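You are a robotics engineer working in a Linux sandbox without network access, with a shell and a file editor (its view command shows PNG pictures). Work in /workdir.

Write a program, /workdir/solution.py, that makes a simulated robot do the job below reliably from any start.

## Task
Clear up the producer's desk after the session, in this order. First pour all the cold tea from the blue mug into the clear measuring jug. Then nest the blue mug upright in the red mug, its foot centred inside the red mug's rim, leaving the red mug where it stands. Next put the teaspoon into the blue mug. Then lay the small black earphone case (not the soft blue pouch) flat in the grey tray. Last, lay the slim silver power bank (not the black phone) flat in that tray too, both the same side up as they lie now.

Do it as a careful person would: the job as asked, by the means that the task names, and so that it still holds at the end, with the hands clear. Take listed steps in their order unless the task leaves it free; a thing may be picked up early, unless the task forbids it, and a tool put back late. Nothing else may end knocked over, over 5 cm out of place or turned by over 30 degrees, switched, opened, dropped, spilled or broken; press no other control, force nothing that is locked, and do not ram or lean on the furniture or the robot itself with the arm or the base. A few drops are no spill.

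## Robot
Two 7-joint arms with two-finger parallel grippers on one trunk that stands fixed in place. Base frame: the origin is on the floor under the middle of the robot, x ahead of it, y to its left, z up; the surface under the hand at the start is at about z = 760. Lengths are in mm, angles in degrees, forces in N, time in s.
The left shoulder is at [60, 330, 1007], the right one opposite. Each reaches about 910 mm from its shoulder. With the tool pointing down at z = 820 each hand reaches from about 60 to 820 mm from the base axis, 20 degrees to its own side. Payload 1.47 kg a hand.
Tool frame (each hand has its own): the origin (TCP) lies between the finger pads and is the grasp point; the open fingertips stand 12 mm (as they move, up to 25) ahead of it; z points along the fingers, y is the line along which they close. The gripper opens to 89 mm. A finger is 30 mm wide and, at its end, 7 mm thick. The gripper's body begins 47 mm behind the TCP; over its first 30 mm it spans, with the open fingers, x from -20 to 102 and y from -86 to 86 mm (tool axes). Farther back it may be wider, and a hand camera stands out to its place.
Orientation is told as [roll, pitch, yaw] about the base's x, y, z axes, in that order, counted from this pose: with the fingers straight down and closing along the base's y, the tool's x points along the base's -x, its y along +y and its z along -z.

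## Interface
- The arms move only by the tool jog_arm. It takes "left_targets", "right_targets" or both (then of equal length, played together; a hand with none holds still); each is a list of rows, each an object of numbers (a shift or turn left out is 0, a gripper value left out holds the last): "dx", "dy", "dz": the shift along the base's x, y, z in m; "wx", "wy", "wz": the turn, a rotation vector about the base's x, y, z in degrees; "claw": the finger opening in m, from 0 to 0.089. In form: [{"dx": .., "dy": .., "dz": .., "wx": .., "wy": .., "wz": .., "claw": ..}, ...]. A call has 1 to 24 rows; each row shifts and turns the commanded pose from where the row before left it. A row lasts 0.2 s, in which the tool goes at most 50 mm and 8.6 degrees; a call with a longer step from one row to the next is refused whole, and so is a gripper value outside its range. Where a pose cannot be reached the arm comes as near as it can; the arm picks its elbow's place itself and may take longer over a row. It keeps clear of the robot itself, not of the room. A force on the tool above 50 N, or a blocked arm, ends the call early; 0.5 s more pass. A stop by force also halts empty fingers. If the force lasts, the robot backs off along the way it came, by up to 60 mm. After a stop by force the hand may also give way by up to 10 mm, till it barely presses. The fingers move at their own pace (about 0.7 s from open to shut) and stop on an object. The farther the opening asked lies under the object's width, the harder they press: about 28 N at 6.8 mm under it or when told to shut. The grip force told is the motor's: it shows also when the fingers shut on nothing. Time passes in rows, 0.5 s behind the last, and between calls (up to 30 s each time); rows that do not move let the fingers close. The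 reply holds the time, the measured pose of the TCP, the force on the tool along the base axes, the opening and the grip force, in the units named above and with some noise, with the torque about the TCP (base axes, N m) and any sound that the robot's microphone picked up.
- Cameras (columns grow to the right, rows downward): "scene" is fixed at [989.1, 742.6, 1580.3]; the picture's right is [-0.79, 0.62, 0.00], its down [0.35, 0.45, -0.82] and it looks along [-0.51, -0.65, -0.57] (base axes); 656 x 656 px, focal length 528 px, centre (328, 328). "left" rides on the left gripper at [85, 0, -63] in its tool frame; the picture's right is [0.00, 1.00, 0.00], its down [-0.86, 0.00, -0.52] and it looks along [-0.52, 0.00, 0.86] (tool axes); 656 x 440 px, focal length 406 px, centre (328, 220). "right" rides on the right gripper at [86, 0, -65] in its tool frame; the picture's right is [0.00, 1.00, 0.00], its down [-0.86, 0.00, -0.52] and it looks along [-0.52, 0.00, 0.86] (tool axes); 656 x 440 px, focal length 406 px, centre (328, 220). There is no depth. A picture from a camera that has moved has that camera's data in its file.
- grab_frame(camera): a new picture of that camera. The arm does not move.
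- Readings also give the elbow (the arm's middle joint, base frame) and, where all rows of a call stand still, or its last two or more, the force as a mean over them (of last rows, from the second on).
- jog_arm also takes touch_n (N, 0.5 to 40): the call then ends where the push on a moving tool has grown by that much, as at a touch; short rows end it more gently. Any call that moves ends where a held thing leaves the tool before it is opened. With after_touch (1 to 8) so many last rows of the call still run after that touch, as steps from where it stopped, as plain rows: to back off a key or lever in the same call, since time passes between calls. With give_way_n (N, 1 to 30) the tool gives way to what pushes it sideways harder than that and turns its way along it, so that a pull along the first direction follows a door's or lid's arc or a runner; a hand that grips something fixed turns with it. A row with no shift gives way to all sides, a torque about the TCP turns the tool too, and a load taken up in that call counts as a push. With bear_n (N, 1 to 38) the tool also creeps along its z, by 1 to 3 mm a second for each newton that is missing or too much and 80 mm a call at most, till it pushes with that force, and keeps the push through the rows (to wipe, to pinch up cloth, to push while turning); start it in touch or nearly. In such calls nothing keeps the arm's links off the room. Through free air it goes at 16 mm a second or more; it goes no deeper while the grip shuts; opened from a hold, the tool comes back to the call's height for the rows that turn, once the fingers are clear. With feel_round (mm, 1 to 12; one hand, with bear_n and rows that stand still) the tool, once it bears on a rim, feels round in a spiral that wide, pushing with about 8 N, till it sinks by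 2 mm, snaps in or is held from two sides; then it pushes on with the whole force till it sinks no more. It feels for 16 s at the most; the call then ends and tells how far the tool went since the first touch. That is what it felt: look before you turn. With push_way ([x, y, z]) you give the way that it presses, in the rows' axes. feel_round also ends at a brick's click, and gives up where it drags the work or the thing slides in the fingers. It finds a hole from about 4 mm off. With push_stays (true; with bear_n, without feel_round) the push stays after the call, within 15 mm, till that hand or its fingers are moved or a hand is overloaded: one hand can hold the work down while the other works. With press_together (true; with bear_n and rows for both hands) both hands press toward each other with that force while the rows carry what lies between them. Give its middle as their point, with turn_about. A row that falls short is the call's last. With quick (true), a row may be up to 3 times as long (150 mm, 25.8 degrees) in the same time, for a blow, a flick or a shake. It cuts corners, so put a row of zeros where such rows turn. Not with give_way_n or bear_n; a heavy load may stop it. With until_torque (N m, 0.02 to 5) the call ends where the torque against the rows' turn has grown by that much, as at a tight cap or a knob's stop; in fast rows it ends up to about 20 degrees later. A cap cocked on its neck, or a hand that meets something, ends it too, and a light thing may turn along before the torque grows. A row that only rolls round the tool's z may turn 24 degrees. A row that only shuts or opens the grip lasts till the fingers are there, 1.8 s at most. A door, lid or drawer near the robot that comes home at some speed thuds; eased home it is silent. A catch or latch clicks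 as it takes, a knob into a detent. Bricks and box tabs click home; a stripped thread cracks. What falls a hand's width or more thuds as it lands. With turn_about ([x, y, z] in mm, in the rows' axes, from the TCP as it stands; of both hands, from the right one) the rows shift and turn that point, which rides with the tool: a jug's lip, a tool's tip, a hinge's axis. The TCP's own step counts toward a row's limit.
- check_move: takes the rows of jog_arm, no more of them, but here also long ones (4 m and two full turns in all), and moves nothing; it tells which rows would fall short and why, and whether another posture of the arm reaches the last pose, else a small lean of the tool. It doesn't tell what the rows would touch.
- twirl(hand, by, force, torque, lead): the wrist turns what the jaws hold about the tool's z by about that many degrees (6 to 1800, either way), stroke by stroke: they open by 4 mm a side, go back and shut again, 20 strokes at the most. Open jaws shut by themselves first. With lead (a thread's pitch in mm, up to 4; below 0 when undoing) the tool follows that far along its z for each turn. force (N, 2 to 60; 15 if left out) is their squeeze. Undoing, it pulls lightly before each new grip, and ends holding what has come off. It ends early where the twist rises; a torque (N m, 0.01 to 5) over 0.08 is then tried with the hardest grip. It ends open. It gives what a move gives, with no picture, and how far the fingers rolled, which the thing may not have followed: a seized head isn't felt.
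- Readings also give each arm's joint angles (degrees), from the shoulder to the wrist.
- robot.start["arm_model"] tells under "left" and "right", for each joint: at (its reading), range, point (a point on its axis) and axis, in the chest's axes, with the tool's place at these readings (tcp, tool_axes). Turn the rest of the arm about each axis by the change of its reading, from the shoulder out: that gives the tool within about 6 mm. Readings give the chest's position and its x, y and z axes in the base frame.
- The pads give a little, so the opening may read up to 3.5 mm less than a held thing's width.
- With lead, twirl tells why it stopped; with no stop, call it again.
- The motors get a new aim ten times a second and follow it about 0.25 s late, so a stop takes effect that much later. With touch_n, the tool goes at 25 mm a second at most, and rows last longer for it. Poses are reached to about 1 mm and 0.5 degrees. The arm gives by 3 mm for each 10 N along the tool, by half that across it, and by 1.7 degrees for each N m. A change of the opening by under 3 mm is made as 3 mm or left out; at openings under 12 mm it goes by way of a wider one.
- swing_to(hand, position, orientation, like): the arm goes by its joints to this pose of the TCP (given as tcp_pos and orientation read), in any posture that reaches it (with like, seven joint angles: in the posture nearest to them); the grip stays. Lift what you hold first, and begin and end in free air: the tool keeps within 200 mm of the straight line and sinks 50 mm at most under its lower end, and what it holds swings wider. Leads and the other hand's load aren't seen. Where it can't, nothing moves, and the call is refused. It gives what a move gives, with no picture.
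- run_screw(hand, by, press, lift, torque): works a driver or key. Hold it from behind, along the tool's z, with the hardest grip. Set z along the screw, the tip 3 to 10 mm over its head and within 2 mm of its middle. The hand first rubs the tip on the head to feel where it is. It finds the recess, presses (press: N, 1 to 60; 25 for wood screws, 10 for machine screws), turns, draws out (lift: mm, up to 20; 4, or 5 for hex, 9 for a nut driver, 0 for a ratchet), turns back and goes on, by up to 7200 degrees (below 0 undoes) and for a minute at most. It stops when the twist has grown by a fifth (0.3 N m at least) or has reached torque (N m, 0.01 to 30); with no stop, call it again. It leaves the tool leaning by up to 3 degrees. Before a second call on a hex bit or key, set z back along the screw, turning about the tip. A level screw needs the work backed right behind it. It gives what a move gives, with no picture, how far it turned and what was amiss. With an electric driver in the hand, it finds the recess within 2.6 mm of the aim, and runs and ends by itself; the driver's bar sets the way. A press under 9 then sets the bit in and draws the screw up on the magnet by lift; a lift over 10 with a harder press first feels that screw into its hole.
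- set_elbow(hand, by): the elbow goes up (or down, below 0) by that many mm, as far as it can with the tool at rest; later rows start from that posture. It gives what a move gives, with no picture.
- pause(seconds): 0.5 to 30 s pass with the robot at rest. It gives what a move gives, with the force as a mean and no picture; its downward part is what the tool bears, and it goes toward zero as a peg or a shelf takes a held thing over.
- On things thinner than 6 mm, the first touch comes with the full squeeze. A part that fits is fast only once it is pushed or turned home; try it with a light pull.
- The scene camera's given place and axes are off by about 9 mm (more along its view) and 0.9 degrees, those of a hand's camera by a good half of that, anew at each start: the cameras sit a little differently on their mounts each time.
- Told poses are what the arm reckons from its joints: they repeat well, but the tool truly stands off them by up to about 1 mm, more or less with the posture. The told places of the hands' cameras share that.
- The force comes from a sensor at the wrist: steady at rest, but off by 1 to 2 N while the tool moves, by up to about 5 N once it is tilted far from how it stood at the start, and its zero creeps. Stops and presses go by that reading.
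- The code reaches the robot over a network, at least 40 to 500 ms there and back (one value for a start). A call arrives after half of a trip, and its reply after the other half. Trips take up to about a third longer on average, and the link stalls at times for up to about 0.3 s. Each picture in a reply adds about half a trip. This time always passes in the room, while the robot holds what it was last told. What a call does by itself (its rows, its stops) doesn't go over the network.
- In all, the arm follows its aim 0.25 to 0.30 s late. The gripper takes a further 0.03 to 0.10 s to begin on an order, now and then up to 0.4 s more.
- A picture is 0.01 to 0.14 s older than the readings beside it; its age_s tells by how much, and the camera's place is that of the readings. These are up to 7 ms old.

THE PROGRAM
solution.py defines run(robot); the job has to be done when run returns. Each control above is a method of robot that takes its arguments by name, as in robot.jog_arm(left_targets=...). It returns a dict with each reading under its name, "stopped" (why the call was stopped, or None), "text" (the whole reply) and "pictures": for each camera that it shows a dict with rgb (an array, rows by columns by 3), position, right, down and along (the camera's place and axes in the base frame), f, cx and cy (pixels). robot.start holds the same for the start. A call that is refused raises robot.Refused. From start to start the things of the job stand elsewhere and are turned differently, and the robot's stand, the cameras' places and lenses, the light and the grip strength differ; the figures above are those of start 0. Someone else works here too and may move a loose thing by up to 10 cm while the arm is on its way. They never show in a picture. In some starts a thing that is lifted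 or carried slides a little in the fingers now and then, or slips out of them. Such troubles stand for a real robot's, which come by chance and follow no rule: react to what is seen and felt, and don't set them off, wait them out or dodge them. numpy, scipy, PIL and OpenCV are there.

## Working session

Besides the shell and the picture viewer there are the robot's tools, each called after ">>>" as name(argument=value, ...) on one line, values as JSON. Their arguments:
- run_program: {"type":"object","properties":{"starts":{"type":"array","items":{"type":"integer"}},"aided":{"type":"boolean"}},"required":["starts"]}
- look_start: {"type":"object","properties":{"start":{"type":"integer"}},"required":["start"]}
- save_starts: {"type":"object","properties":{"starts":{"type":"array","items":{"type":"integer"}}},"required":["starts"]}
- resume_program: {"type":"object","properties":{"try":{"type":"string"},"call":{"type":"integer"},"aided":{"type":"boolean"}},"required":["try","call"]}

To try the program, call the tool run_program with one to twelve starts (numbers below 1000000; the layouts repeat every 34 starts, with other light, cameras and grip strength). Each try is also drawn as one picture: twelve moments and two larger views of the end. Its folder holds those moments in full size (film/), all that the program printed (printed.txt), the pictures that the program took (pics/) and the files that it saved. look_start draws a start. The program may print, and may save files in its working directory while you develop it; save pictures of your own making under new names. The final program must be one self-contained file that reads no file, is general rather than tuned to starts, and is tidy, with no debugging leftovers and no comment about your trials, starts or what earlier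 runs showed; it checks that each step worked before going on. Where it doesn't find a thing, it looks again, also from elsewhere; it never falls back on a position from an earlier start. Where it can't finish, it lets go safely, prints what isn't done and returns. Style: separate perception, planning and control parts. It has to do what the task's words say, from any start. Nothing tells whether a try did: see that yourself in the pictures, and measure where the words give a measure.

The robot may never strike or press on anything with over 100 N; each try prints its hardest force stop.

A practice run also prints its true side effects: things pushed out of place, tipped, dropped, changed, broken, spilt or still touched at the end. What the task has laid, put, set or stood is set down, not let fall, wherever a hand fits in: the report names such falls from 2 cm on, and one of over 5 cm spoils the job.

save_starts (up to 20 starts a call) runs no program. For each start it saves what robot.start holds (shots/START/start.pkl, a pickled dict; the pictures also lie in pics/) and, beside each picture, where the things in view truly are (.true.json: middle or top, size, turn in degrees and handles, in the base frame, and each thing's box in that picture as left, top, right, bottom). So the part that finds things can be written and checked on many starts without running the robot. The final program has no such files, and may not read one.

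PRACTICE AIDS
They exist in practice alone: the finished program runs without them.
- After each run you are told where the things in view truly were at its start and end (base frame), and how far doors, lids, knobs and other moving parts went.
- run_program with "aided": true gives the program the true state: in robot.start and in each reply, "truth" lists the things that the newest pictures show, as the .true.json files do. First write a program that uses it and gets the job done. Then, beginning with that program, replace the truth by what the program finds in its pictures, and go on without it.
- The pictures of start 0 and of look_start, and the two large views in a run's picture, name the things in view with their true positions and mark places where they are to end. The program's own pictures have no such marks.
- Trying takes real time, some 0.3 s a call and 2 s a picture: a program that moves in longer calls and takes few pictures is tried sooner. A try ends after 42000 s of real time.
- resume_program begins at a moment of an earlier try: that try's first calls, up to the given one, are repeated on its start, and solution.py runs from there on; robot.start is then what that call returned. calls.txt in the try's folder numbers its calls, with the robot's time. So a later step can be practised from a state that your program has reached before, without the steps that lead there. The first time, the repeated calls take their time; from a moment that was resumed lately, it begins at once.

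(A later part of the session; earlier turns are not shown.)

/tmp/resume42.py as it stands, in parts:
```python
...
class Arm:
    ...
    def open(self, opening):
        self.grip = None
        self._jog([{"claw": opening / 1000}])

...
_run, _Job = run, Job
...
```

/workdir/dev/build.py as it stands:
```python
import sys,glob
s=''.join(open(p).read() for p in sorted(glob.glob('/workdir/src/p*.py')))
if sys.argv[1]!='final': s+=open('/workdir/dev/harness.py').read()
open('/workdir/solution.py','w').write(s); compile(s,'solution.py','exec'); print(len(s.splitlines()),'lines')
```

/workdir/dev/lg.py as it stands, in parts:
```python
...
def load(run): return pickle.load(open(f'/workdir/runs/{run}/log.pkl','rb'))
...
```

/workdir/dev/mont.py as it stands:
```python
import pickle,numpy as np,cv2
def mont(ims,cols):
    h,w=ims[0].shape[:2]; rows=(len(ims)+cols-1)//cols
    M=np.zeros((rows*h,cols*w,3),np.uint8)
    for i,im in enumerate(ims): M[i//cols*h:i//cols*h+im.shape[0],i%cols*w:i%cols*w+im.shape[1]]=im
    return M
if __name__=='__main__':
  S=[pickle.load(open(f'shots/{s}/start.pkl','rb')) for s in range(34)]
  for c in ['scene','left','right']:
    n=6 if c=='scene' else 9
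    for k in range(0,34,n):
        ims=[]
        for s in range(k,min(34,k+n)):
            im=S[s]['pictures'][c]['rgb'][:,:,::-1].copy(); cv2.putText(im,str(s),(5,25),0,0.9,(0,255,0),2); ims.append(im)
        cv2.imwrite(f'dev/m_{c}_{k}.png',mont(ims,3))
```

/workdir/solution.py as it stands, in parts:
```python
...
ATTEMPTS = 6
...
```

View /workdir/dev/v.png

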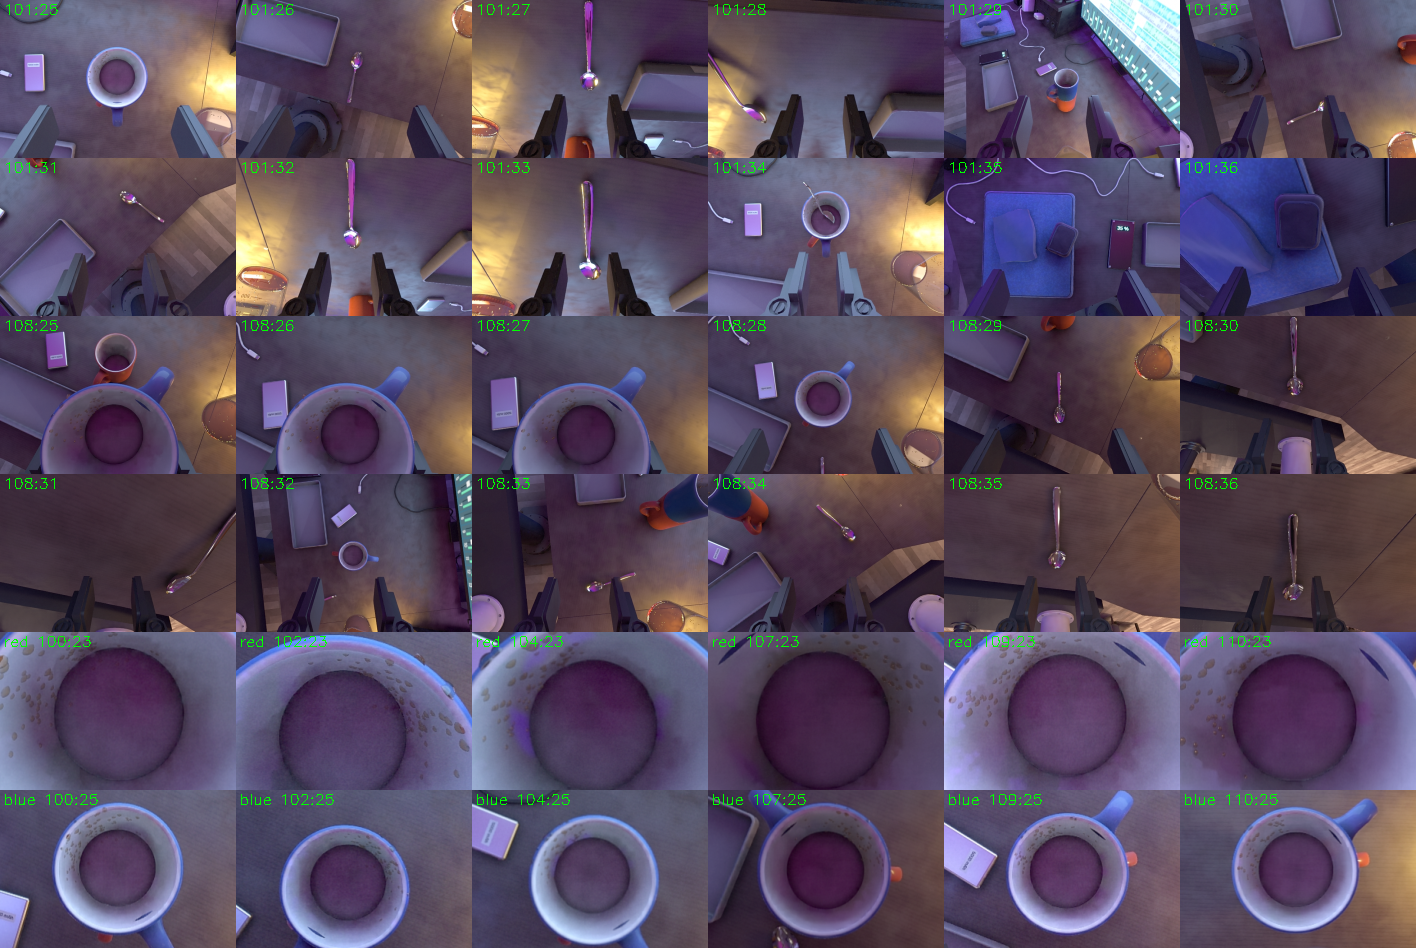

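```bash
cd /workdir && export OMP_NUM_THREADS=1 && python - <<'E'
import numpy as np,glob,cv2,sys,json
sys.path.insert(0,'dev')
from mont import mont
def pics(s): return sorted((f for f in glob.glob(f'runs/027_start{s}/pics/*.png') if '/000_' not in f),key=lambda f:int(f.split('/')[-1].split('_')[0]))
def proj(f,p):
    j=json.load(open(f[:-3]+'json')); d=np.array(p)-j['position']; z=d@j['along']; return np.array([j['cx']+j['f']*(d@j['right'])/z,j['cy']+j['f']*(d@j['down'])/z]),z,np.linalg.norm(d[:2])/-d[2]
ax=lambda m:np.array(m[:2])-19*np.array([np.cos(np.radians(m[2])),np.sin(np.radians(m[2]))])
S={100:((380,-330,-1),(667,-42,-164)),101:((499,-440,132),(761,-217,154)),102:((436,-341,61),(694,-63,149)),103:((403,-448,119),(775,-160,-83)),104:((425,-307,-55),(716,-105,175)),105:((395,-440,-4),(661,-242,85)),106:((477,-362,59),(634,-74,-85)),107:((516,-365,126),(526,-156,-71)),108:((373,-307,-136),(572,-92,168)),109:((511,-413,-89),(718,-86,-58)),110:((497,-487,-5),(730,-306,-79)),111:((556,-265,-98),(729,-285,-97))}
ims=[]
for s,(b,r) in S.items():
  for name,p,lo,hi in (('full',[*ax(b),850],8,16),('emptied',[*ax(r),940],24,32),('red',[*ax(r),850],0,16)):
    c=[(proj(f,p)[2],i,f) for i,f in list(enumerate(pics(s)))[lo:hi] if (np.abs(proj(f,p)[0]-[328,200])<[290,170]).all() and proj(f,p)[1]>170]
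    _,i,f=min(c); (u,v),d,_=proj(f,p); k=406/d*50
    im=cv2.getRectSubPix(cv2.imread(f),(int(2*k),int(2*k)),(float(u),float(v)))
    im=cv2.resize((255*(im/255.)**.7).astype(np.uint8),(150,150),interpolation=cv2.INTER_CUBIC); cv2.putText(im,f'{s} {name}',(3,12),0,.45,(0,255,0),1); ims.append(im)
cv2.imwrite('dev/v.png',mont(ims,9))
E
```

```text
(no output)
```

View /workdir/dev/v.png

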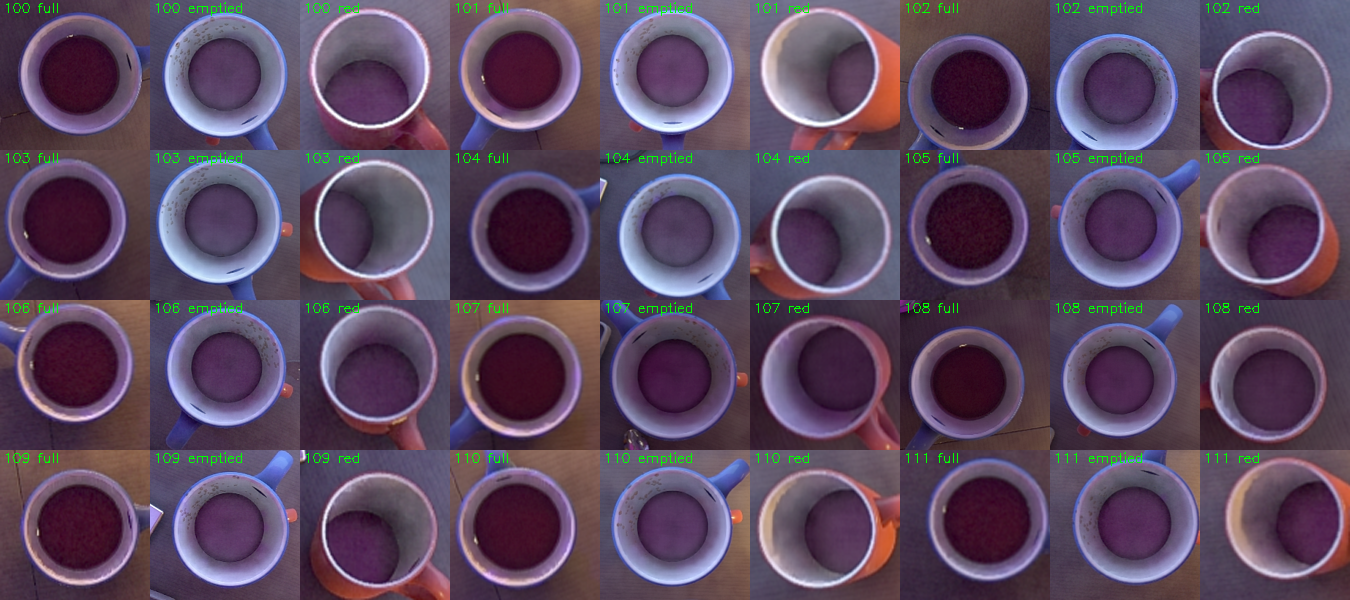

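>>> run_program(starts=[112,113,114,115,116,117,118,119,120,121,122], aided=false)

```text
start 112: the program ran to its end; ended at 476 s after 289 calls; force stops 0; side effects: none; picture: runs/028_start112/film.png
truly, at the start (base frame, mm): mug middle [445.0, -504.0, 807.0], turned -54.0 degrees; measuring jug middle [668.0, -370.0, 832.0], turned 138.0 degrees; mug middle [620.0, -141.0, 807.0], turned 139.0 degrees; teaspoon middle [343.0, -266.0, 767.0], turned 178.0 degrees; earphone case middle [329.0, 369.0, 809.0], turned 103.0 degrees; drive tray top [430.0, -20.0, 763.0], turned -90.0 degrees; slim power bank middle [645.0, -32.0, 766.0], turned -96.0 degrees; drive tray middle [430.0, -20.0, 772.0], turned -90.0 degrees; mobile phone middle [425.0, 169.0, 764.0], turned -93.0 degrees
truly, at the end (base frame, mm): mug middle [652.0, -150.0, 899.0], turned 9.0 degrees; measuring jug middle [668.0, -370.0, 832.0], turned 138.0 degrees; mug middle [620.0, -141.0, 807.0], turned 139.0 degrees; teaspoon middle [653.0, -151.0, 921.0], turned -173.0 degrees; earphone case middle [430.0, -82.0, 779.0], turned 0.0 degrees; drive tray top [430.0, -20.0, 763.0], turned -90.0 degrees; slim power bank middle [430.0, 26.0, 770.0], turned -1.0 degrees; soft pouch middle [437.0, 476.0, 809.0]; right light bar middle [862.0, -542.0, 1091.0], turned -90.0 degrees; padded laptop sleeve middle [415.0, 447.0, 777.0], turned -89.0 degrees
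truly, parts that move: microphone preamp low cut selector turns from 0 (shut) to 120 (open) degrees: -0 at the start, -0 to -0 on the way, -0 at the end; headphone amplifier singer level knob turns from 0 (shut) to 270 (open) degrees: -0 at the start, -0 to -0 on the way, -0 at the end; microphone preamp pad switch turns from -7 (shut) to 7 (open) degrees: -7 at the start, -7 to -7 on the way, -7 at the end; headphone amplifier drums level knob turns from 0 (shut) to 270 (open) degrees: -0 at the start, -0 to -0 on the way, -0 at the end; right light bar power key slides from 0 (shut) to 3 (open) mm: -0 at the start, -0 to -0 on the way, -0 at the end; microphone preamp gain knob turns from 0 (shut) to 270 (open) degrees: -0 at the start, -0 to -0 on the way, -0 at the end
The desk is cleared.

start 113: the program ran to its end; ended at 527 s after 318 calls; force stops 0; side effects: none; picture: runs/028_start113/film.png
truly, at the start (base frame, mm): mug middle [412.0, -383.0, 807.0], turned 99.0 degrees; measuring jug middle [680.0, -435.0, 832.0], turned -74.0 degrees; mug middle [609.0, -98.0, 807.0], turned -11.0 degrees; teaspoon middle [335.0, -77.0, 767.0], turned 177.0 degrees; earphone case middle [393.0, 456.0, 809.0], turned -139.0 degrees; drive tray top [430.0, 80.0, 763.0], turned -90.0 degrees; slim power bank middle [750.0, 99.0, 766.0], turned -179.0 degrees
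truly, at the end (base frame, mm): mug middle [574.0, -102.0, 898.0], turned -156.0 degrees; measuring jug middle [680.0, -435.0, 832.0], turned -74.0 degrees; mug middle [609.0, -98.0, 807.0], turned -11.0 degrees; teaspoon middle [603.0, -109.0, 921.0], turned 130.0 degrees; earphone case middle [429.0, 19.0, 779.0], turned -180.0 degrees; drive tray top [430.0, 80.0, 763.0], turned -90.0 degrees; slim power bank middle [429.0, 124.0, 770.0], turned -180.0 degrees; right light bar middle [862.0, -442.0, 1091.0], turned -90.0 degrees; soft pouch middle [437.0, 576.0, 809.0]; microphone preamp gain knob middle [801.0, -471.0, 875.0], turned to -0.0 degrees (shut 0.0, open 270.0); mobile phone middle [425.0, 269.0, 764.0], turned -93.0 degrees; microphone preamp low cut selector middle [786.0, -529.0, 875.0], turned to -0.0 degrees (shut 0.0, open 120.0); padded laptop sleeve middle [415.0, 547.0, 777.0], turned -89.0 degrees
truly, parts that move: microphone preamp gain knob turns from 0 (shut) to 270 (open) degrees: -0 at the start, -0 to -0 on the way, -0 at the end; microphone preamp low cut selector turns from 0 (shut) to 120 (open) degrees: -0 at the start, -0 to -0 on the way, -0 at the end; microphone preamp pad switch turns from -7 (shut) to 7 (open) degrees: -7 at the start, -7 to -7 on the way, -7 at the end; headphone amplifier singer level knob turns from 0 (shut) to 270 (open) degrees: -0 at the start, -0 to -0 on the way, -0 at the end; headphone amplifier drums level knob turns from 0 (shut) to 270 (open) degrees: -0 at the start, -0 to -0 on the way, -0 at the end; headphone amplifier guest level knob turns from 0 (shut) to 270 (open) degrees: -0 at the start, -0 to -0 on the way, -0 at the end; right light bar power key slides from 0 (shut) to 3 (open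) mm: -0 at the start, -0 to -0 on the way, -0 at the end; left light bar power key slides from 0 (shut) to 3 (open) mm: -0 at the start, -0 to -0 on the way, -0 at the end
The desk is cleared.

start 114: the program ran to its end; ended at 452 s after 298 calls; force stops 0; side effects: none; picture: runs/028_start114/film.png
truly, at the start (base frame, mm): mug middle [418.0, -295.0, 807.0], turned 123.0 degrees; measuring jug middle [740.0, -444.0, 832.0], turned 7.0 degrees; mug middle [618.0, -109.0, 807.0], turned -108.0 degrees; teaspoon middle [380.0, -133.0, 767.0], turned 25.0 degrees; earphone case middle [444.0, 458.0, 809.0], turned -150.0 degrees; drive tray top [480.0, 80.0, 763.0], turned -90.0 degrees; slim power bank middle [693.0, 52.0, 766.0], turned 146.0 degrees; drive tray middle [480.0, 80.0, 772.0], turned -90.0 degrees
truly, at the end (base frame, mm): mug middle [607.0, -100.0, 898.0], turned -156.0 degrees; measuring jug middle [740.0, -444.0, 832.0], turned 7.0 degrees; mug middle [618.0, -109.0, 807.0], turned -108.0 degrees; teaspoon middle [639.0, -104.0, 921.0], turned 156.0 degrees; earphone case middle [482.0, 19.0, 779.0], turned -179.0 degrees; drive tray top [480.0, 80.0, 763.0], turned -90.0 degrees; slim power bank middle [481.0, 125.0, 770.0], turned 180.0 degrees; soft pouch middle [487.0, 576.0, 809.0]; mobile phone middle [475.0, 269.0, 764.0], turned -93.0 degrees; padded laptop sleeve middle [465.0, 547.0, 777.0], turned -89.0 degrees
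truly, parts that move: headphone amplifier singer level knob turns from 0 (shut) to 270 (open) degrees: -0 at the start, -0 to -0 on the way, -0 at the end; headphone amplifier drums level knob turns from 0 (shut) to 270 (open) degrees: -0 at the start, -0 to -0 on the way, -0 at the end; headphone amplifier guest level knob turns from 0 (shut) to 270 (open) degrees: -0 at the start, -0 to -0 on the way, -0 at the end; microphone preamp gain knob turns from 0 (shut) to 270 (open) degrees: -0 at the start, -0 to -0 on the way, -0 at the end; microphone preamp low cut selector turns from 0 (shut) to 120 (open) degrees: -0 at the start, -0 to -0 on the way, -0 at the end; microphone preamp pad switch turns from -7 (shut) to 7 (open) degrees: -7 at the start, -7 to -7 on the way, -7 at the end; wide screen power key slides from 0 (shut) to 3 (open) mm: -0 at the start, -0 to -0 on the way, -0 at the end; right light bar power key slides from 0 (shut) to 3 (open) mm: -0 at the start, -0 to -0 on the way, -0 at the end
Setback: the teaspoon is not where it was expected
The desk is cleared.

start 115: the program ran to its end; ended at 486 s after 282 calls; force stops 0; side effects: none; picture: runs/028_start115/film.png
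truly, at the start (base frame, mm): mug middle [438.0, -383.0, 807.0], turned 150.0 degrees; measuring jug middle [762.0, -568.0, 832.0], turned 77.0 degrees; mug middle [652.0, -255.0, 807.0], turned 139.0 degrees; teaspoon middle [450.0, -250.0, 767.0], turned 0.0 degrees; earphone case middle [342.0, 483.0, 809.0], turned -9.0 degrees; drive tray top [480.0, -70.0, 763.0], turned -90.0 degrees; slim power bank middle [721.0, -88.0, 766.0], turned -77.0 degrees; mobile phone middle [475.0, 119.0, 764.0], turned -93.0 degrees; drive tray middle [480.0, -70.0, 772.0], turned -90.0 degrees
truly, at the end (base frame, mm): mug middle [652.0, -279.0, 898.0], turned -141.0 degrees; measuring jug middle [762.0, -568.0, 832.0], turned 77.0 degrees; mug middle [653.0, -256.0, 807.0], turned 139.0 degrees; teaspoon middle [677.0, -290.0, 924.0], turned 115.0 degrees; earphone case middle [481.0, -19.0, 779.0], turned 180.0 degrees; drive tray top [480.0, -70.0, 763.0], turned -90.0 degrees; slim power bank middle [480.0, -126.0, 770.0], turned -1.0 degrees; soft pouch middle [487.0, 426.0, 809.0]; padded laptop sleeve middle [465.0, 397.0, 777.0], turned -89.0 degrees
truly, parts that move: left light bar power key slides from 0 (shut) to 3 (open) mm: -0 at the start, -0 to -0 on the way, -0 at the end; microphone preamp gain knob turns from 0 (shut) to 270 (open) degrees: -0 at the start, -0 to -0 on the way, -0 at the end; headphone amplifier singer level knob turns from 0 (shut) to 270 (open) degrees: -0 at the start, -0 to -0 on the way, -0 at the end; headphone amplifier drums level knob turns from 0 (shut) to 270 (open) degrees: -0 at the start, -0 to -0 on the way, -0 at the end; headphone amplifier guest level knob turns from 0 (shut) to 270 (open) degrees: -0 at the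 start, -0 to -0 on the way, -0 at the end; microphone preamp low cut selector turns from 0 (shut) to 120 (open) degrees: -0 at the start, -0 to -0 on the way, -0 at the end; wide screen power key slides from 0 (shut) to 3 (open) mm: -0 at the start, -0 to -0 on the way, -0 at the end; right light bar power key slides from 0 (shut) to 3 (open) mm: -0 at the start, -0 to -0 on the way, -0 at the end
The desk is cleared.

start 116: the program ran to its end; ended at 458 s after 255 calls; force stops 0; side effects: none; picture: runs/028_start116/film.png
truly, at the start (base frame, mm): mug middle [360.0, -422.0, 807.0], turned 176.0 degrees; measuring jug middle [694.0, -433.0, 832.0], turned 71.0 degrees; mug middle [660.0, 72.0, 807.0], turned -98.0 degrees; teaspoon middle [375.0, -85.0, 767.0], turned 7.0 degrees; earphone case middle [287.0, 542.0, 809.0], turned -178.0 degrees; drive tray top [430.0, 80.0, 763.0], turned -90.0 degrees; slim power bank middle [719.0, -91.0, 766.0], turned 16.0 degrees; drive tray middle [430.0, 80.0, 772.0], turned -90.0 degrees
truly, at the end (base frame, mm): mug middle [679.0, 85.0, 899.0], turned -16.0 degrees; measuring jug middle [694.0, -433.0, 832.0], turned 71.0 degrees; mug middle [660.0, 72.0, 807.0], turned -98.0 degrees; teaspoon middle [681.0, 88.0, 920.0], turned 166.0 degrees; earphone case middle [431.0, 19.0, 779.0], turned 0.0 degrees; drive tray top [430.0, 80.0, 763.0], turned -90.0 degrees; slim power bank middle [431.0, 125.0, 770.0], turned 0.0 degrees; right light bar middle [862.0, -442.0, 1091.0], turned -90.0 degrees; soft pouch middle [437.0, 576.0, 809.0]; microphone preamp gain knob middle [801.0, -471.0, 875.0], turned to -0.0 degrees (shut 0.0, open 270.0); mobile phone middle [425.0, 269.0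, 764.0], turned -93.0 degrees; microphone preamp low cut selector middle [786.0, -529.0, 875.0], turned to -0.0 degrees (shut 0.0, open 120.0); padded laptop sleeve middle [415.0, 547.0, 777.0], turned -89.0 degrees
truly, parts that move: microphone preamp gain knob turns from 0 (shut) to 270 (open) degrees: -0 at the start, -0 to -0 on the way, -0 at the end; microphone preamp low cut selector turns from 0 (shut) to 120 (open) degrees: -0 at the start, -0 to -0 on the way, -0 at the end; microphone preamp pad switch turns from -7 (shut) to 7 (open) degrees: -7 at the start, -7 to -7 on the way, -7 at the end; headphone amplifier singer level knob turns from 0 (shut) to 270 (open) degrees: -0 at the start, -0 to -0 on the way, -0 at the end; headphone amplifier drums level knob turns from 0 (shut) to 270 (open) degrees: -0 at the start, -0 to -0 on the way, -0 at the end; headphone amplifier guest level knob turns from 0 (shut) to 270 (open) degrees: -0 at the start, -0 to -0 on the way, -0 at the end; right light bar power key slides from 0 (shut) to 3 (open) mm: -0 at the start, -0 to -0 on the way, -0 at the end; headphone amplifier power switch turns from -7 (shut) to 7 (open) degrees: -7 at the start, -7 to -7 on the way, -7 at the end
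The desk is cleared.

start 117: the program ran to its end; ended at 619 s after 403 calls; force stops 0; side effects: none; picture: runs/028_start117/film.png
truly, at the start (base frame, mm): mug middle [449.0, -468.0, 807.0], turned 55.0 degrees; measuring jug middle [699.0, -355.0, 832.0], turned -180.0 degrees; mug middle [483.0, -299.0, 807.0], turned 24.0 degrees; teaspoon middle [626.0, -107.0, 767.0], turned -89.0 degrees; earphone case middle [365.0, 418.0, 809.0], turned -160.0 degrees; drive tray top [480.0, -20.0, 763.0], turned -90.0 degrees; slim power bank middle [752.0, -114.0, 766.0], turned -77.0 degrees; drive tray middle [480.0, -20.0, 772.0], turned -90.0 degrees; mobile phone middle [475.0, 169.0, 764.0], turned -93.0 degrees
truly, at the end (base frame, mm): mug middle [462.0, -288.0, 899.0], turned 104.0 degrees; measuring jug middle [699.0, -355.0, 832.0], turned -180.0 degrees; mug middle [483.0, -299.0, 807.0], turned 24.0 degrees; teaspoon middle [490.0, -314.0, 924.0], turned 154.0 degrees; earphone case middle [481.0, -82.0, 779.0], turned 180.0 degrees; drive tray top [480.0, -20.0, 763.0], turned -90.0 degrees; slim power bank middle [481.0, 35.0, 770.0], turned 0.0 degrees; soft pouch middle [487.0, 476.0, 809.0]; padded laptop sleeve middle [465.0, 447.0, 777.0], turned -89.0 degrees; right light bar middle [912.0, -542.0, 1091.0], turned -90.0 degrees
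truly, parts that move: microphone preamp gain knob turns from 0 (shut) to 270 (open) degrees: -0 at the start, -0 to -0 on the way, -0 at the end; headphone amplifier singer level knob turns from 0 (shut) to 270 (open) degrees: -0 at the start, -0 to -0 on the way, -0 at the end; microphone preamp low cut selector turns from 0 (shut) to 120 (open) degrees: -0 at the start, -0 to -0 on the way, -0 at the end; microphone preamp pad switch turns from -7 (shut) to 7 (open) degrees: -7 at the start, -7 to -7 on the way, -7 at the end; headphone amplifier drums level knob turns from 0 (shut) to 270 (open) degrees: -0 at the start, -0 to -0 on the way, -0 at the end; headphone amplifier guest level knob turns from 0 (shut) to 270 (open) degrees: -0 at the start, -0 to -0 on the way, -0 at the end; left light bar power key slides from 0 (shut) to 3 (open) mm: -0 at the start, -0 to -0 on the way, -0 at the end
Setback: the teaspoon is not where it was expected
Setback: the teaspoon left the fingers
Setback: the teaspoon left the fingers
Setback: the power bank left the fingers
Setback: the teaspoon is not to be seen in the nested mugs
The desk is cleared.

start 118: the program ran to its end; ended at 420 s after 272 calls; force stops 0; side effects: none; picture: runs/028_start118/film.png
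truly, at the start (base frame, mm): mug middle [451.0, -338.0, 807.0], turned -95.0 degrees; measuring jug middle [613.0, -368.0, 832.0], turned -22.0 degrees; mug middle [701.0, 13.0, 807.0], turned 65.0 degrees; teaspoon middle [317.0, -211.0, 767.0], turned -59.0 degrees; earphone case middle [297.0, 407.0, 809.0], turned 180.0 degrees; drive tray top [430.0, 30.0, 763.0], turned -90.0 degrees; slim power bank middle [565.0, 70.0, 766.0], turned 83.0 degrees
truly, at the end (base frame, mm): mug middle [712.0, -6.0, 899.0], turned -11.0 degrees; measuring jug middle [613.0, -369.0, 832.0], turned -22.0 degrees; mug middle [701.0, 13.0, 807.0], turned 65.0 degrees; teaspoon middle [714.0, 2.0, 921.0], turned -161.0 degrees; earphone case middle [431.0, -31.0, 779.0], turned -180.0 degrees; drive tray top [430.0, 30.0, 763.0], turned -90.0 degrees; slim power bank middle [432.0, 74.0, 770.0], turned 0.0 degrees; soft pouch middle [437.0, 526.0, 809.0]; padded laptop sleeve middle [415.0, 497.0, 777.0], turned -89.0 degrees; microphone preamp gain knob middle [801.0, -520.0, 875.0], turned to -0.0 degrees (shut 0.0, open 270.0); mobile phone middle [425.0, 219.0, 764.0], turned -93.0 degrees
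truly, parts that move: microphone preamp gain knob turns from 0 (shut) to 270 (open) degrees: -0 at the start, -0 to -0 on the way, -0 at the end; left light bar power key slides from 0 (shut) to 3 (open) mm: -0 at the start, -0 to -0 on the way, -0 at the end; microphone preamp low cut selector turns from 0 (shut) to 120 (open) degrees: -0 at the start, -0 to -0 on the way, -0 at the end; microphone preamp pad switch turns from -7 (shut) to 7 (open) degrees: -7 at the start, -7 to -7 on the way, -7 at the end; headphone amplifier singer level knob turns from 0 (shut) to 270 (open) degrees: -0 at the start, -0 to -0 on the way, -0 at the end; headphone amplifier drums level knob turns from 0 (shut) to 270 (open) degrees: -0 at the start, -0 to -0 on the way, -0 at the end; headphone amplifier guest level knob turns from 0 (shut) to 270 (open) degrees: -0 at the start, -0 to -0 on the way, -0 at the end; right light bar power key slides from 0 (shut) to 3 (open) mm: -0 at the start, -0 to -0 on the way, -0 at the end
The desk is cleared.

start 119: the program ran to its end; ended at 950 s after 647 calls; force stops 0; side effects: tea mug tipped; spilled 79 ml or g; something was spilt; picture: runs/028_start119/film.png
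truly, at the start (base frame, mm): mug middle [511.0, -215.0, 807.0], turned 73.0 degrees; measuring jug middle [730.0, -377.0, 832.0], turned -8.0 degrees; mug middle [739.0, -29.0, 807.0], turned -148.0 degrees; teaspoon middle [488.0, -61.0, 767.0], turned -19.0 degrees; earphone case middle [369.0, 621.0, 809.0], turned 4.0 degrees; drive tray top [480.0, 130.0, 763.0], turned -90.0 degrees; slim power bank middle [764.0, 134.0, 766.0], turned -8.0 degrees
truly, at the end (base frame, mm): mug middle [614.0, -334.0, 791.0], turned 33.0 degrees; measuring jug middle [730.0, -377.0, 832.0], turned -8.0 degrees; mug middle [739.0, -29.0, 807.0], turned -148.0 degrees; teaspoon middle [488.0, -61.0, 767.0], turned -19.0 degrees; earphone case middle [369.0, 621.0, 809.0], turned 4.0 degrees; drive tray top [480.0, 130.0, 763.0], turned -90.0 degrees; slim power bank middle [764.0, 134.0, 766.0], turned -8.0 degrees; right light bar middle [912.0, -392.0, 1091.0], turned -90.0 degrees; mobile phone middle [475.0, 319.0, 764.0], turned -93.0 degrees
truly, parts that move: microphone preamp gain knob turns from 0 (shut) to 270 (open) degrees: -0 at the start, -0 to -0 on the way, -0 at the end; headphone amplifier drums level knob turns from 0 (shut) to 270 (open) degrees: -0 at the start, -0 to -0 on the way, -0 at the end; headphone amplifier singer level knob turns from 0 (shut) to 270 (open) degrees: -0 at the start, -0 to -0 on the way, -0 at the end; headphone amplifier guest level knob turns from 0 (shut) to 270 (open) degrees: -0 at the start, -0 to -0 on the way, -0 at the end; microphone preamp phantom power switch turns from -7 (shut) to 7 (open) degrees: -7 at the start, -7 to -7 on the way, -7 at the end; microphone preamp low cut selector turns from 0 (shut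) to 120 (open) degrees: -0 at the start, -0 to -0 on the way, -0 at the end; microphone preamp pad switch turns from -7 (shut) to 7 (open) degrees: -7 at the start, -7 to -7 on the way, -7 at the end; microphone preamp power switch turns from -7 (shut) to 7 (open) degrees: 7 at the start, 7 to 7 on the way, 7 at the end
Setback: the blue mug left the fingers
Setback: the blue mug left the fingers
Setback: the blue mug is not to be seen
Setback: the blue mug is not to be seen
Setback: the blue mug is not to be seen
Setback: the blue mug is not to be seen
Not done: pouring the tea and nesting the mugs; putting the teaspoon into the blue mug; laying the earphone case in the tray; laying the power bank in the tray; seeing that all still holds

start 120: the program ran to its end; ended at 513 s after 324 calls; force stops 0; side effects: none; picture: runs/028_start120/film.png
truly, at the start (base frame, mm): mug middle [460.0, -340.0, 807.0], turned -96.0 degrees; measuring jug middle [773.0, -394.0, 832.0], turned -145.0 degrees; mug middle [789.0, 70.0, 807.0], turned -96.0 degrees; teaspoon middle [448.0, -170.0, 767.0], turned -19.0 degrees; earphone case middle [567.0, 462.0, 809.0], turned 112.0 degrees; drive tray top [530.0, 80.0, 763.0], turned -90.0 degrees; slim power bank middle [776.0, -126.0, 766.0], turned 160.0 degrees
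truly, at the end (base frame, mm): mug middle [807.0, 80.0, 899.0], turned -25.0 degrees; measuring jug middle [773.0, -394.0, 832.0], turned -145.0 degrees; mug middle [789.0, 70.0, 807.0], turned -96.0 degrees; teaspoon middle [810.0, 86.0, 921.0], turned 171.0 degrees; earphone case middle [529.0, 18.0, 779.0], turned 0.0 degrees; drive tray top [530.0, 80.0, 763.0], turned -90.0 degrees; slim power bank middle [531.0, 126.0, 770.0], turned -180.0 degrees; soft pouch middle [537.0, 576.0, 809.0]; mobile phone middle [525.0, 269.0, 764.0], turned -93.0 degrees
truly, parts that move: microphone preamp gain knob turns from 0 (shut) to 270 (open) degrees: -0 at the start, -0 to -0 on the way, -0 at the end; microphone preamp low cut selector turns from 0 (shut) to 120 (open) degrees: -0 at the start, -0 to -0 on the way, -0 at the end; headphone amplifier singer level knob turns from 0 (shut) to 270 (open) degrees: -0 at the start, -0 to -0 on the way, -0 at the end; headphone amplifier drums level knob turns from 0 (shut) to 270 (open) degrees: -0 at the start, -0 to -0 on the way, -0 at the end; headphone amplifier guest level knob turns from 0 (shut) to 270 (open) degrees: -0 at the start, -0 to -0 on the way, -0 at the end; microphone preamp pad switch turns from -7 (shut) to 7 (open) degrees: -7 at the start, -7 to -7 on the way, -7 at the end; wide screen power key slides from 0 (shut) to 3 (open) mm: -0 at the start, -0 to -0 on the way, -0 at the end; right light bar power key slides from 0 (shut) to 3 (open) mm: -0 at the start, -0 to -0 on the way, -0 at the end
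Setback: no way is in reach
The desk is cleared.

start 121: the program ran to its end; ended at 516 s after 286 calls; force stops 0; side effects: none; picture: runs/028_start121/film.png
truly, at the start (base frame, mm): mug middle [517.0, -441.0, 807.0], turned -86.0 degrees; measuring jug middle [681.0, -498.0, 832.0], turned -75.0 degrees; mug middle [694.0, -310.0, 807.0], turned 35.0 degrees; teaspoon middle [533.0, -222.0, 767.0], turned -62.0 degrees; earphone case middle [357.0, 441.0, 809.0], turned 53.0 degrees; drive tray top [480.0, 30.0, 763.0], turned -90.0 degrees; slim power bank middle [785.0, -10.0, 766.0], turned -16.0 degrees; drive tray middle [480.0, 30.0, 772.0], turned -90.0 degrees
truly, at the end (base frame, mm): mug middle [694.0, -331.0, 898.0], turned -38.0 degrees; measuring jug middle [681.0, -498.0, 832.0], turned -75.0 degrees; mug middle [694.0, -310.0, 807.0], turned 35.0 degrees; teaspoon middle [699.0, -315.0, 921.0], turned -174.0 degrees; earphone case middle [482.0, -30.0, 779.0], turned -2.0 degrees; drive tray top [480.0, 30.0, 763.0], turned -90.0 degrees; slim power bank middle [481.0, 78.0, 770.0], turned 0.0 degrees; soft pouch middle [487.0, 526.0, 809.0]; right light bar middle [912.0, -492.0, 1091.0], turned -90.0 degrees; padded laptop sleeve middle [465.0, 497.0, 777.0], turned -89.0 degrees; right light bar power key middle [894.0, -492.0, 960.0], slid to -0.0 (shut 0.0, open 3.0); mobile phone middle [475.0, 219.0, 764.0], turned -93.0 degrees
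truly, parts that move: right light bar power key slides from 0 (shut) to 3 (open) mm: -0 at the start, -0 to -0 on the way, -0 at the end; headphone amplifier singer level knob turns from 0 (shut) to 270 (open) degrees: -0 at the start, -0 to -0 on the way, -0 at the end; headphone amplifier drums level knob turns from 0 (shut) to 270 (open) degrees: -0 at the start, -0 to -0 on the way, -0 at the end; microphone preamp gain knob turns from 0 (shut) to 270 (open) degrees: -0 at the start, -0 to -0 on the way, -0 at the end; microphone preamp low cut selector turns from 0 (shut) to 120 (open) degrees: -0 at the start, -0 to -0 on the way, -0 at the end; microphone preamp pad switch turns from -7 (shut) to 7 (open) degrees: -7 at the start, -7 to -7 on the way, -7 at the end; headphone amplifier guest level knob turns from 0 (shut) to 270 (open) degrees: -0 at the start, -0 to -0 on the way, -0 at the end
Setback: the teaspoon is not where it was expected
The desk is cleared.

start 122: the program ran to its end; ended at 550 s after 296 calls; force stops 0; side effects: none; picture: runs/028_start122/film.png
truly, at the start (base frame, mm): mug middle [570.0, -381.0, 807.0], turned 101.0 degrees; measuring jug middle [762.0, -397.0, 832.0], turned -5.0 degrees; mug middle [696.0, -271.0, 807.0], turned 1.0 degrees; teaspoon middle [414.0, -355.0, 767.0], turned -76.0 degrees; earphone case middle [439.0, 314.0, 809.0], turned 22.0 degrees; drive tray top [530.0, -70.0, 763.0], turned -90.0 degrees; slim power bank middle [777.0, -154.0, 766.0], turned -29.0 degrees
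truly, at the end (base frame, mm): mug middle [660.0, -268.0, 899.0], turned 170.0 degrees; measuring jug middle [762.0, -397.0, 832.0], turned -5.0 degrees; mug middle [696.0, -271.0, 807.0], turned 1.0 degrees; teaspoon middle [694.0, -261.0, 921.0], turned -138.0 degrees; earphone case middle [529.0, -20.0, 779.0], turned 0.0 degrees; drive tray top [530.0, -70.0, 763.0], turned -90.0 degrees; slim power bank middle [531.0, -125.0, 770.0], turned 0.0 degrees; soft pouch middle [537.0, 426.0, 809.0]; padded laptop sleeve middle [515.0, 397.0, 777.0], turned -89.0 degrees
truly, parts that move: microphone preamp gain knob turns from 0 (shut) to 270 (open) degrees: -0 at the start, -0 to -0 on the way, -0 at the end; headphone amplifier singer level knob turns from 0 (shut) to 270 (open) degrees: -0 at the start, -0 to -0 on the way, -0 at the end; headphone amplifier drums level knob turns from 0 (shut) to 270 (open) degrees: -0 at the start, -0 to -0 on the way, -0 at the end; headphone amplifier guest level knob turns from 0 (shut) to 270 (open) degrees: -0 at the start, -0 to -0 on the way, -0 at the end; left light bar power key slides from 0 (shut) to 3 (open) mm: -0 at the start, -0 to -0 on the way, -0 at the end
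Setback: the teaspoon is not where it was expected
The desk is cleared.
```

```bash
cd /workdir && cat runs/028_start119/calls.txt | sed -n 84,175p | tr '\n' ';' | cut -c1-2500; python - <<'E'
import numpy as np,glob,cv2,sys,json
sys.path.insert(0,'dev')
from mont import mont
def pics(s): return sorted((f for f in glob.glob(f'runs/028_start{s}/pics/*.png') if '/000_' not in f),key=lambda f:int(f.split('/')[-1].split('_')[0]))
ims=[]
for i,f in list(enumerate(pics(119)))[15:27]:
    im=(255*(cv2.imread(f)/255.)**.7).astype(np.uint8); im=cv2.resize(im,None,fx=.5,fy=.5,interpolation=cv2.INTER_AREA); cv2.putText(im,f'{i} {f.split("/")[-1]}',(3,14),0,.5,(0,255,0),1); ims.append(im)
cv2.imwrite('dev/v.png',mont(ims,4))
E
```

```text
84 148.3 s jog_arm;85 149.1 s jog_arm;86 150.3 s pause;87 150.4 s grab_frame;88 154.6 s jog_arm;89 155.6 s jog_arm;90 156.7 s pause;91 158.2 s jog_arm;92 159.3 s pause;93 159.4 s grab_frame;94 159.8 s check_move;95 161.6 s jog_arm;96 162.6 s jog_arm;97 164.6 s jog_arm;98 167.1 s jog_arm;99 169.5 s jog_arm;100 172.0 s jog_arm;101 173.2 s jog_arm;102 174.3 s pause;103 174.4 s grab_frame;104 176.6 s check_move;105 177.7 s jog_arm;106 179.5 s jog_arm;107 180.6 s pause;108 180.8 s grab_frame;109 182.2 s jog_arm;110 183.0 s jog_arm;111 184.2 s pause;112 184.3 s grab_frame;113 185.7 s jog_arm;114 189.7 s jog_arm;115 190.8 s jog_arm;116 191.9 s pause;117 193.3 s jog_arm;118 194.4 s pause;119 194.5 s grab_frame;120 194.9 s check_move;121 196.8 s jog_arm;122 198.6 s jog_arm;123 199.6 s jog_arm;124 201.7 s jog_arm;125 203.9 s jog_arm;126 205.8 s jog_arm;127 208.2 s jog_arm;128 209.3 s set_elbow;129 210.4 s pause;130 210.6 s grab_frame;131 213.2 s jog_arm;132 214.3 s pause;133 214.4 s grab_frame;134 217.0 s jog_arm;135 218.2 s set_elbow;136 219.3 s pause;137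 219.4 s grab_frame;138 221.7 s jog_arm;139 222.8 s pause;140 222.9 s grab_frame;141 224.8 s jog_arm;142 226.0 s pause;143 226.1 s grab_frame;144 228.9 s jog_arm;145 230.0 s pause;146 230.1 s grab_frame;147 232.6 s jog_arm;148 233.7 s pause;149 233.8 s grab_frame;150 235.6 s jog_arm;151 238.5 s jog_arm;152 239.6 s pause;153 239.7 s grab_frame;154 242.7 s jog_arm;155 245.1 s jog_arm;156 246.7 s jog_arm;157 247.9 s pause;158 248.0 s grab_frame;159 250.6 s jog_arm;160 253.0 s jog_arm;161 254.6 s set_elbow;162 255.7 s pause;163 255.8 s grab_frame;164 258.4 s jog_arm;165 260.9 s jog_arm;166 261.8 s set_elbow;167 262.9 s pause;168 263.1 s grab_frame;169 265.6 s jog_arm;170 268.1 s jog_arm;171 269.2 s pause;172 269.3 s grab_frame;173 271.5 s jog_arm;174 272.7 s set_elbow;175 274.4 s jog_arm;
```

View /workdir/dev/v.png

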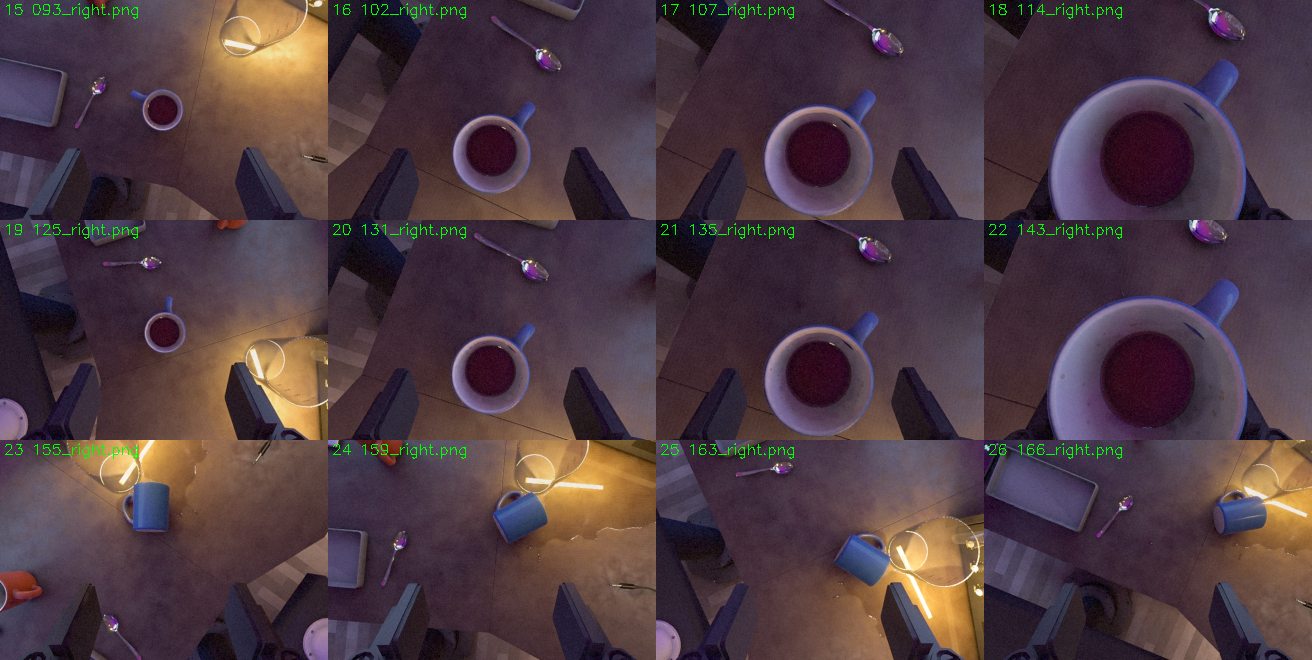

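```bash
cd /workdir && python dev/build.py dev && cat >> solution.py <<'E'
_Job.stow_spoon=lambda s:None; _Job.stow=lambda s,t:None; _Job.inspect=lambda s:None; ATTEMPTS=3
E
cat dev/slides.py | head -30; grep -l "left the fingers" runs/*/printed.txt | tr '\n' ' '
```

```text
1971 lines
import sys,glob; sys.path.insert(0,'dev')
from lg import *
from scipy.spatial.transform import Rotation as Rot
np.set_printoptions(precision=0,suppress=True,linewidth=200)
W={'mug':78,'teaspoon':7,'earphone case':66,'slim power bank':50}
for d in sorted(sum((glob.glob(f'runs/{p}*') for p in sys.argv[1:]),[])):
    run=d.split('/')[1]
    try: L=[e for e in load(run) if e['name'] in('jog_arm','pause')]
    except Exception: continue
    for a,b in zip(L,L[1:]):
        for s in('left','right'):
            if a['r'][s+'_finger_force']<10 or any('claw' in row for row in b['kw'].get(s+'_targets',[])): continue
            nm=[n for n,w in W.items() if abs(w-a['r'][s+'_finger_gap'])<4.5]
            if not nm: continue
            def rel(e):
                r=e['r']; T=[t for t in r.get('truth') or [] if t['name']==nm[0] and 'centre' in t]
                if not T: return None
                R=Rot.from_euler('xyz',r[s+'_orientation'],degrees=True).as_matrix()@np.diag([-1,1,-1]); p=np.array(r[s+'_tcp_pos'])
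                return R.T@(T[0]['centre']-p),R,T[0],p
            A,B=rel(a),rel(b)
            if A and B and np.linalg.norm(A[0]-B[0])>3.5:
                print(run,b['n'],nm[0][-6:],'/'.join(b.get('stack',[])[-2:]),'d',B[1]@(B[0]-A[0]),'tilt',A[2]['tilt'],B[2]['tilt'],'foot',A[2]['foot_top_z'][0],B[2]['foot_top_z'][0],'hand',B[3]-A[3],'gap',b['r'][s+'_finger_gap'],'LEFT' if b['r']['stopped'] and 'left the' in b['r']['stopped'] else '')
runs/010_start12/printed.txt runs/010_start7/printed.txt runs/012_start14/printed.txt runs/012_start16/printed.txt runs/012_start18/printed.txt runs/015_start16/printed.txt runs/020_start32/printed.txt runs/022_start34/printed.txt runs/022_start35/printed.txt runs/022_start37/printed.txt runs/023_start39/printed.txt runs/023_start41/printed.txt runs/028_start117/printed.txt runs/028_start119/printed.txt 
```

>>> run_program(starts=[119], aided=true)

```text
start 119: the program ran to its end; ended at 252 s after 153 calls; force stops 0; side effects: none; picture: runs/029_start119/film.png
truly, at the start (base frame, mm): mug middle [511.0, -215.0, 807.0], turned 73.0 degrees; measuring jug middle [730.0, -377.0, 832.0], turned -8.0 degrees; mug middle [739.0, -29.0, 807.0], turned -148.0 degrees; teaspoon middle [488.0, -61.0, 767.0], turned -19.0 degrees; earphone case middle [369.0, 621.0, 809.0], turned 4.0 degrees; drive tray top [480.0, 130.0, 763.0], turned -90.0 degrees; slim power bank middle [764.0, 134.0, 766.0], turned -8.0 degrees
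truly, at the end (base frame, mm): mug middle [770.0, -27.0, 899.0], turned -26.0 degrees; measuring jug middle [730.0, -377.0, 832.0], turned -8.0 degrees; mug middle [739.0, -29.0, 807.0], turned -148.0 degrees; teaspoon middle [488.0, -61.0, 767.0], turned -19.0 degrees; earphone case middle [369.0, 621.0, 809.0], turned 4.0 degrees; drive tray top [480.0, 130.0, 763.0], turned -90.0 degrees; slim power bank middle [764.0, 134.0, 766.0], turned -8.0 degrees; laptop lead plug middle [694.0, 208.0, 763.0], turned -100.0 degrees; drive tray middle [480.0, 130.0, 772.0], turned -90.0 degrees; right light bar middle [912.0, -392.0, 1091.0], turned -90.0 degrees; mobile phone middle [475.0, 319.0, 764.0], turned -93.0 degrees
truly, parts that move: microphone preamp gain knob turns from 0 (shut) to 270 (open) degrees: -0 at the start, -0 to -0 on the way, -0 at the end; headphone amplifier drums level knob turns from 0 (shut) to 270 (open) degrees: -0 at the start, -0 to -0 on the way, -0 at the end; headphone amplifier singer level knob turns from 0 (shut) to 270 (open) degrees: -0 at the start, -0 to -0 on the way, -0 at the end; headphone amplifier guest level knob turns from 0 (shut) to 270 (open) degrees: -0 at the start, -0 to -0 on the way, -0 at the end; microphone preamp phantom power switch turns from -7 (shut) to 7 (open) degrees: -7 at the start, -7 to -7 on the way, -7 at the end; microphone preamp low cut selector turns from 0 (shut) to 120 (open) degrees: -0 at the start, -0 to -0 on the way, -0 at the end; microphone preamp pad switch turns from -7 (shut) to 7 (open) degrees: -7 at the start, -7 to -7 on the way, -7 at the end; headphone amplifier power switch turns from -7 (shut) to 7 (open) degrees: -7 at the start, -7 to -7 on the way, -7 at the end
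  no mount 35 4
The desk is cleared.
  steps [70, 153, 153, 153, 153, 153] tilts [0, 0, 0, 0] short None cpu 32
```

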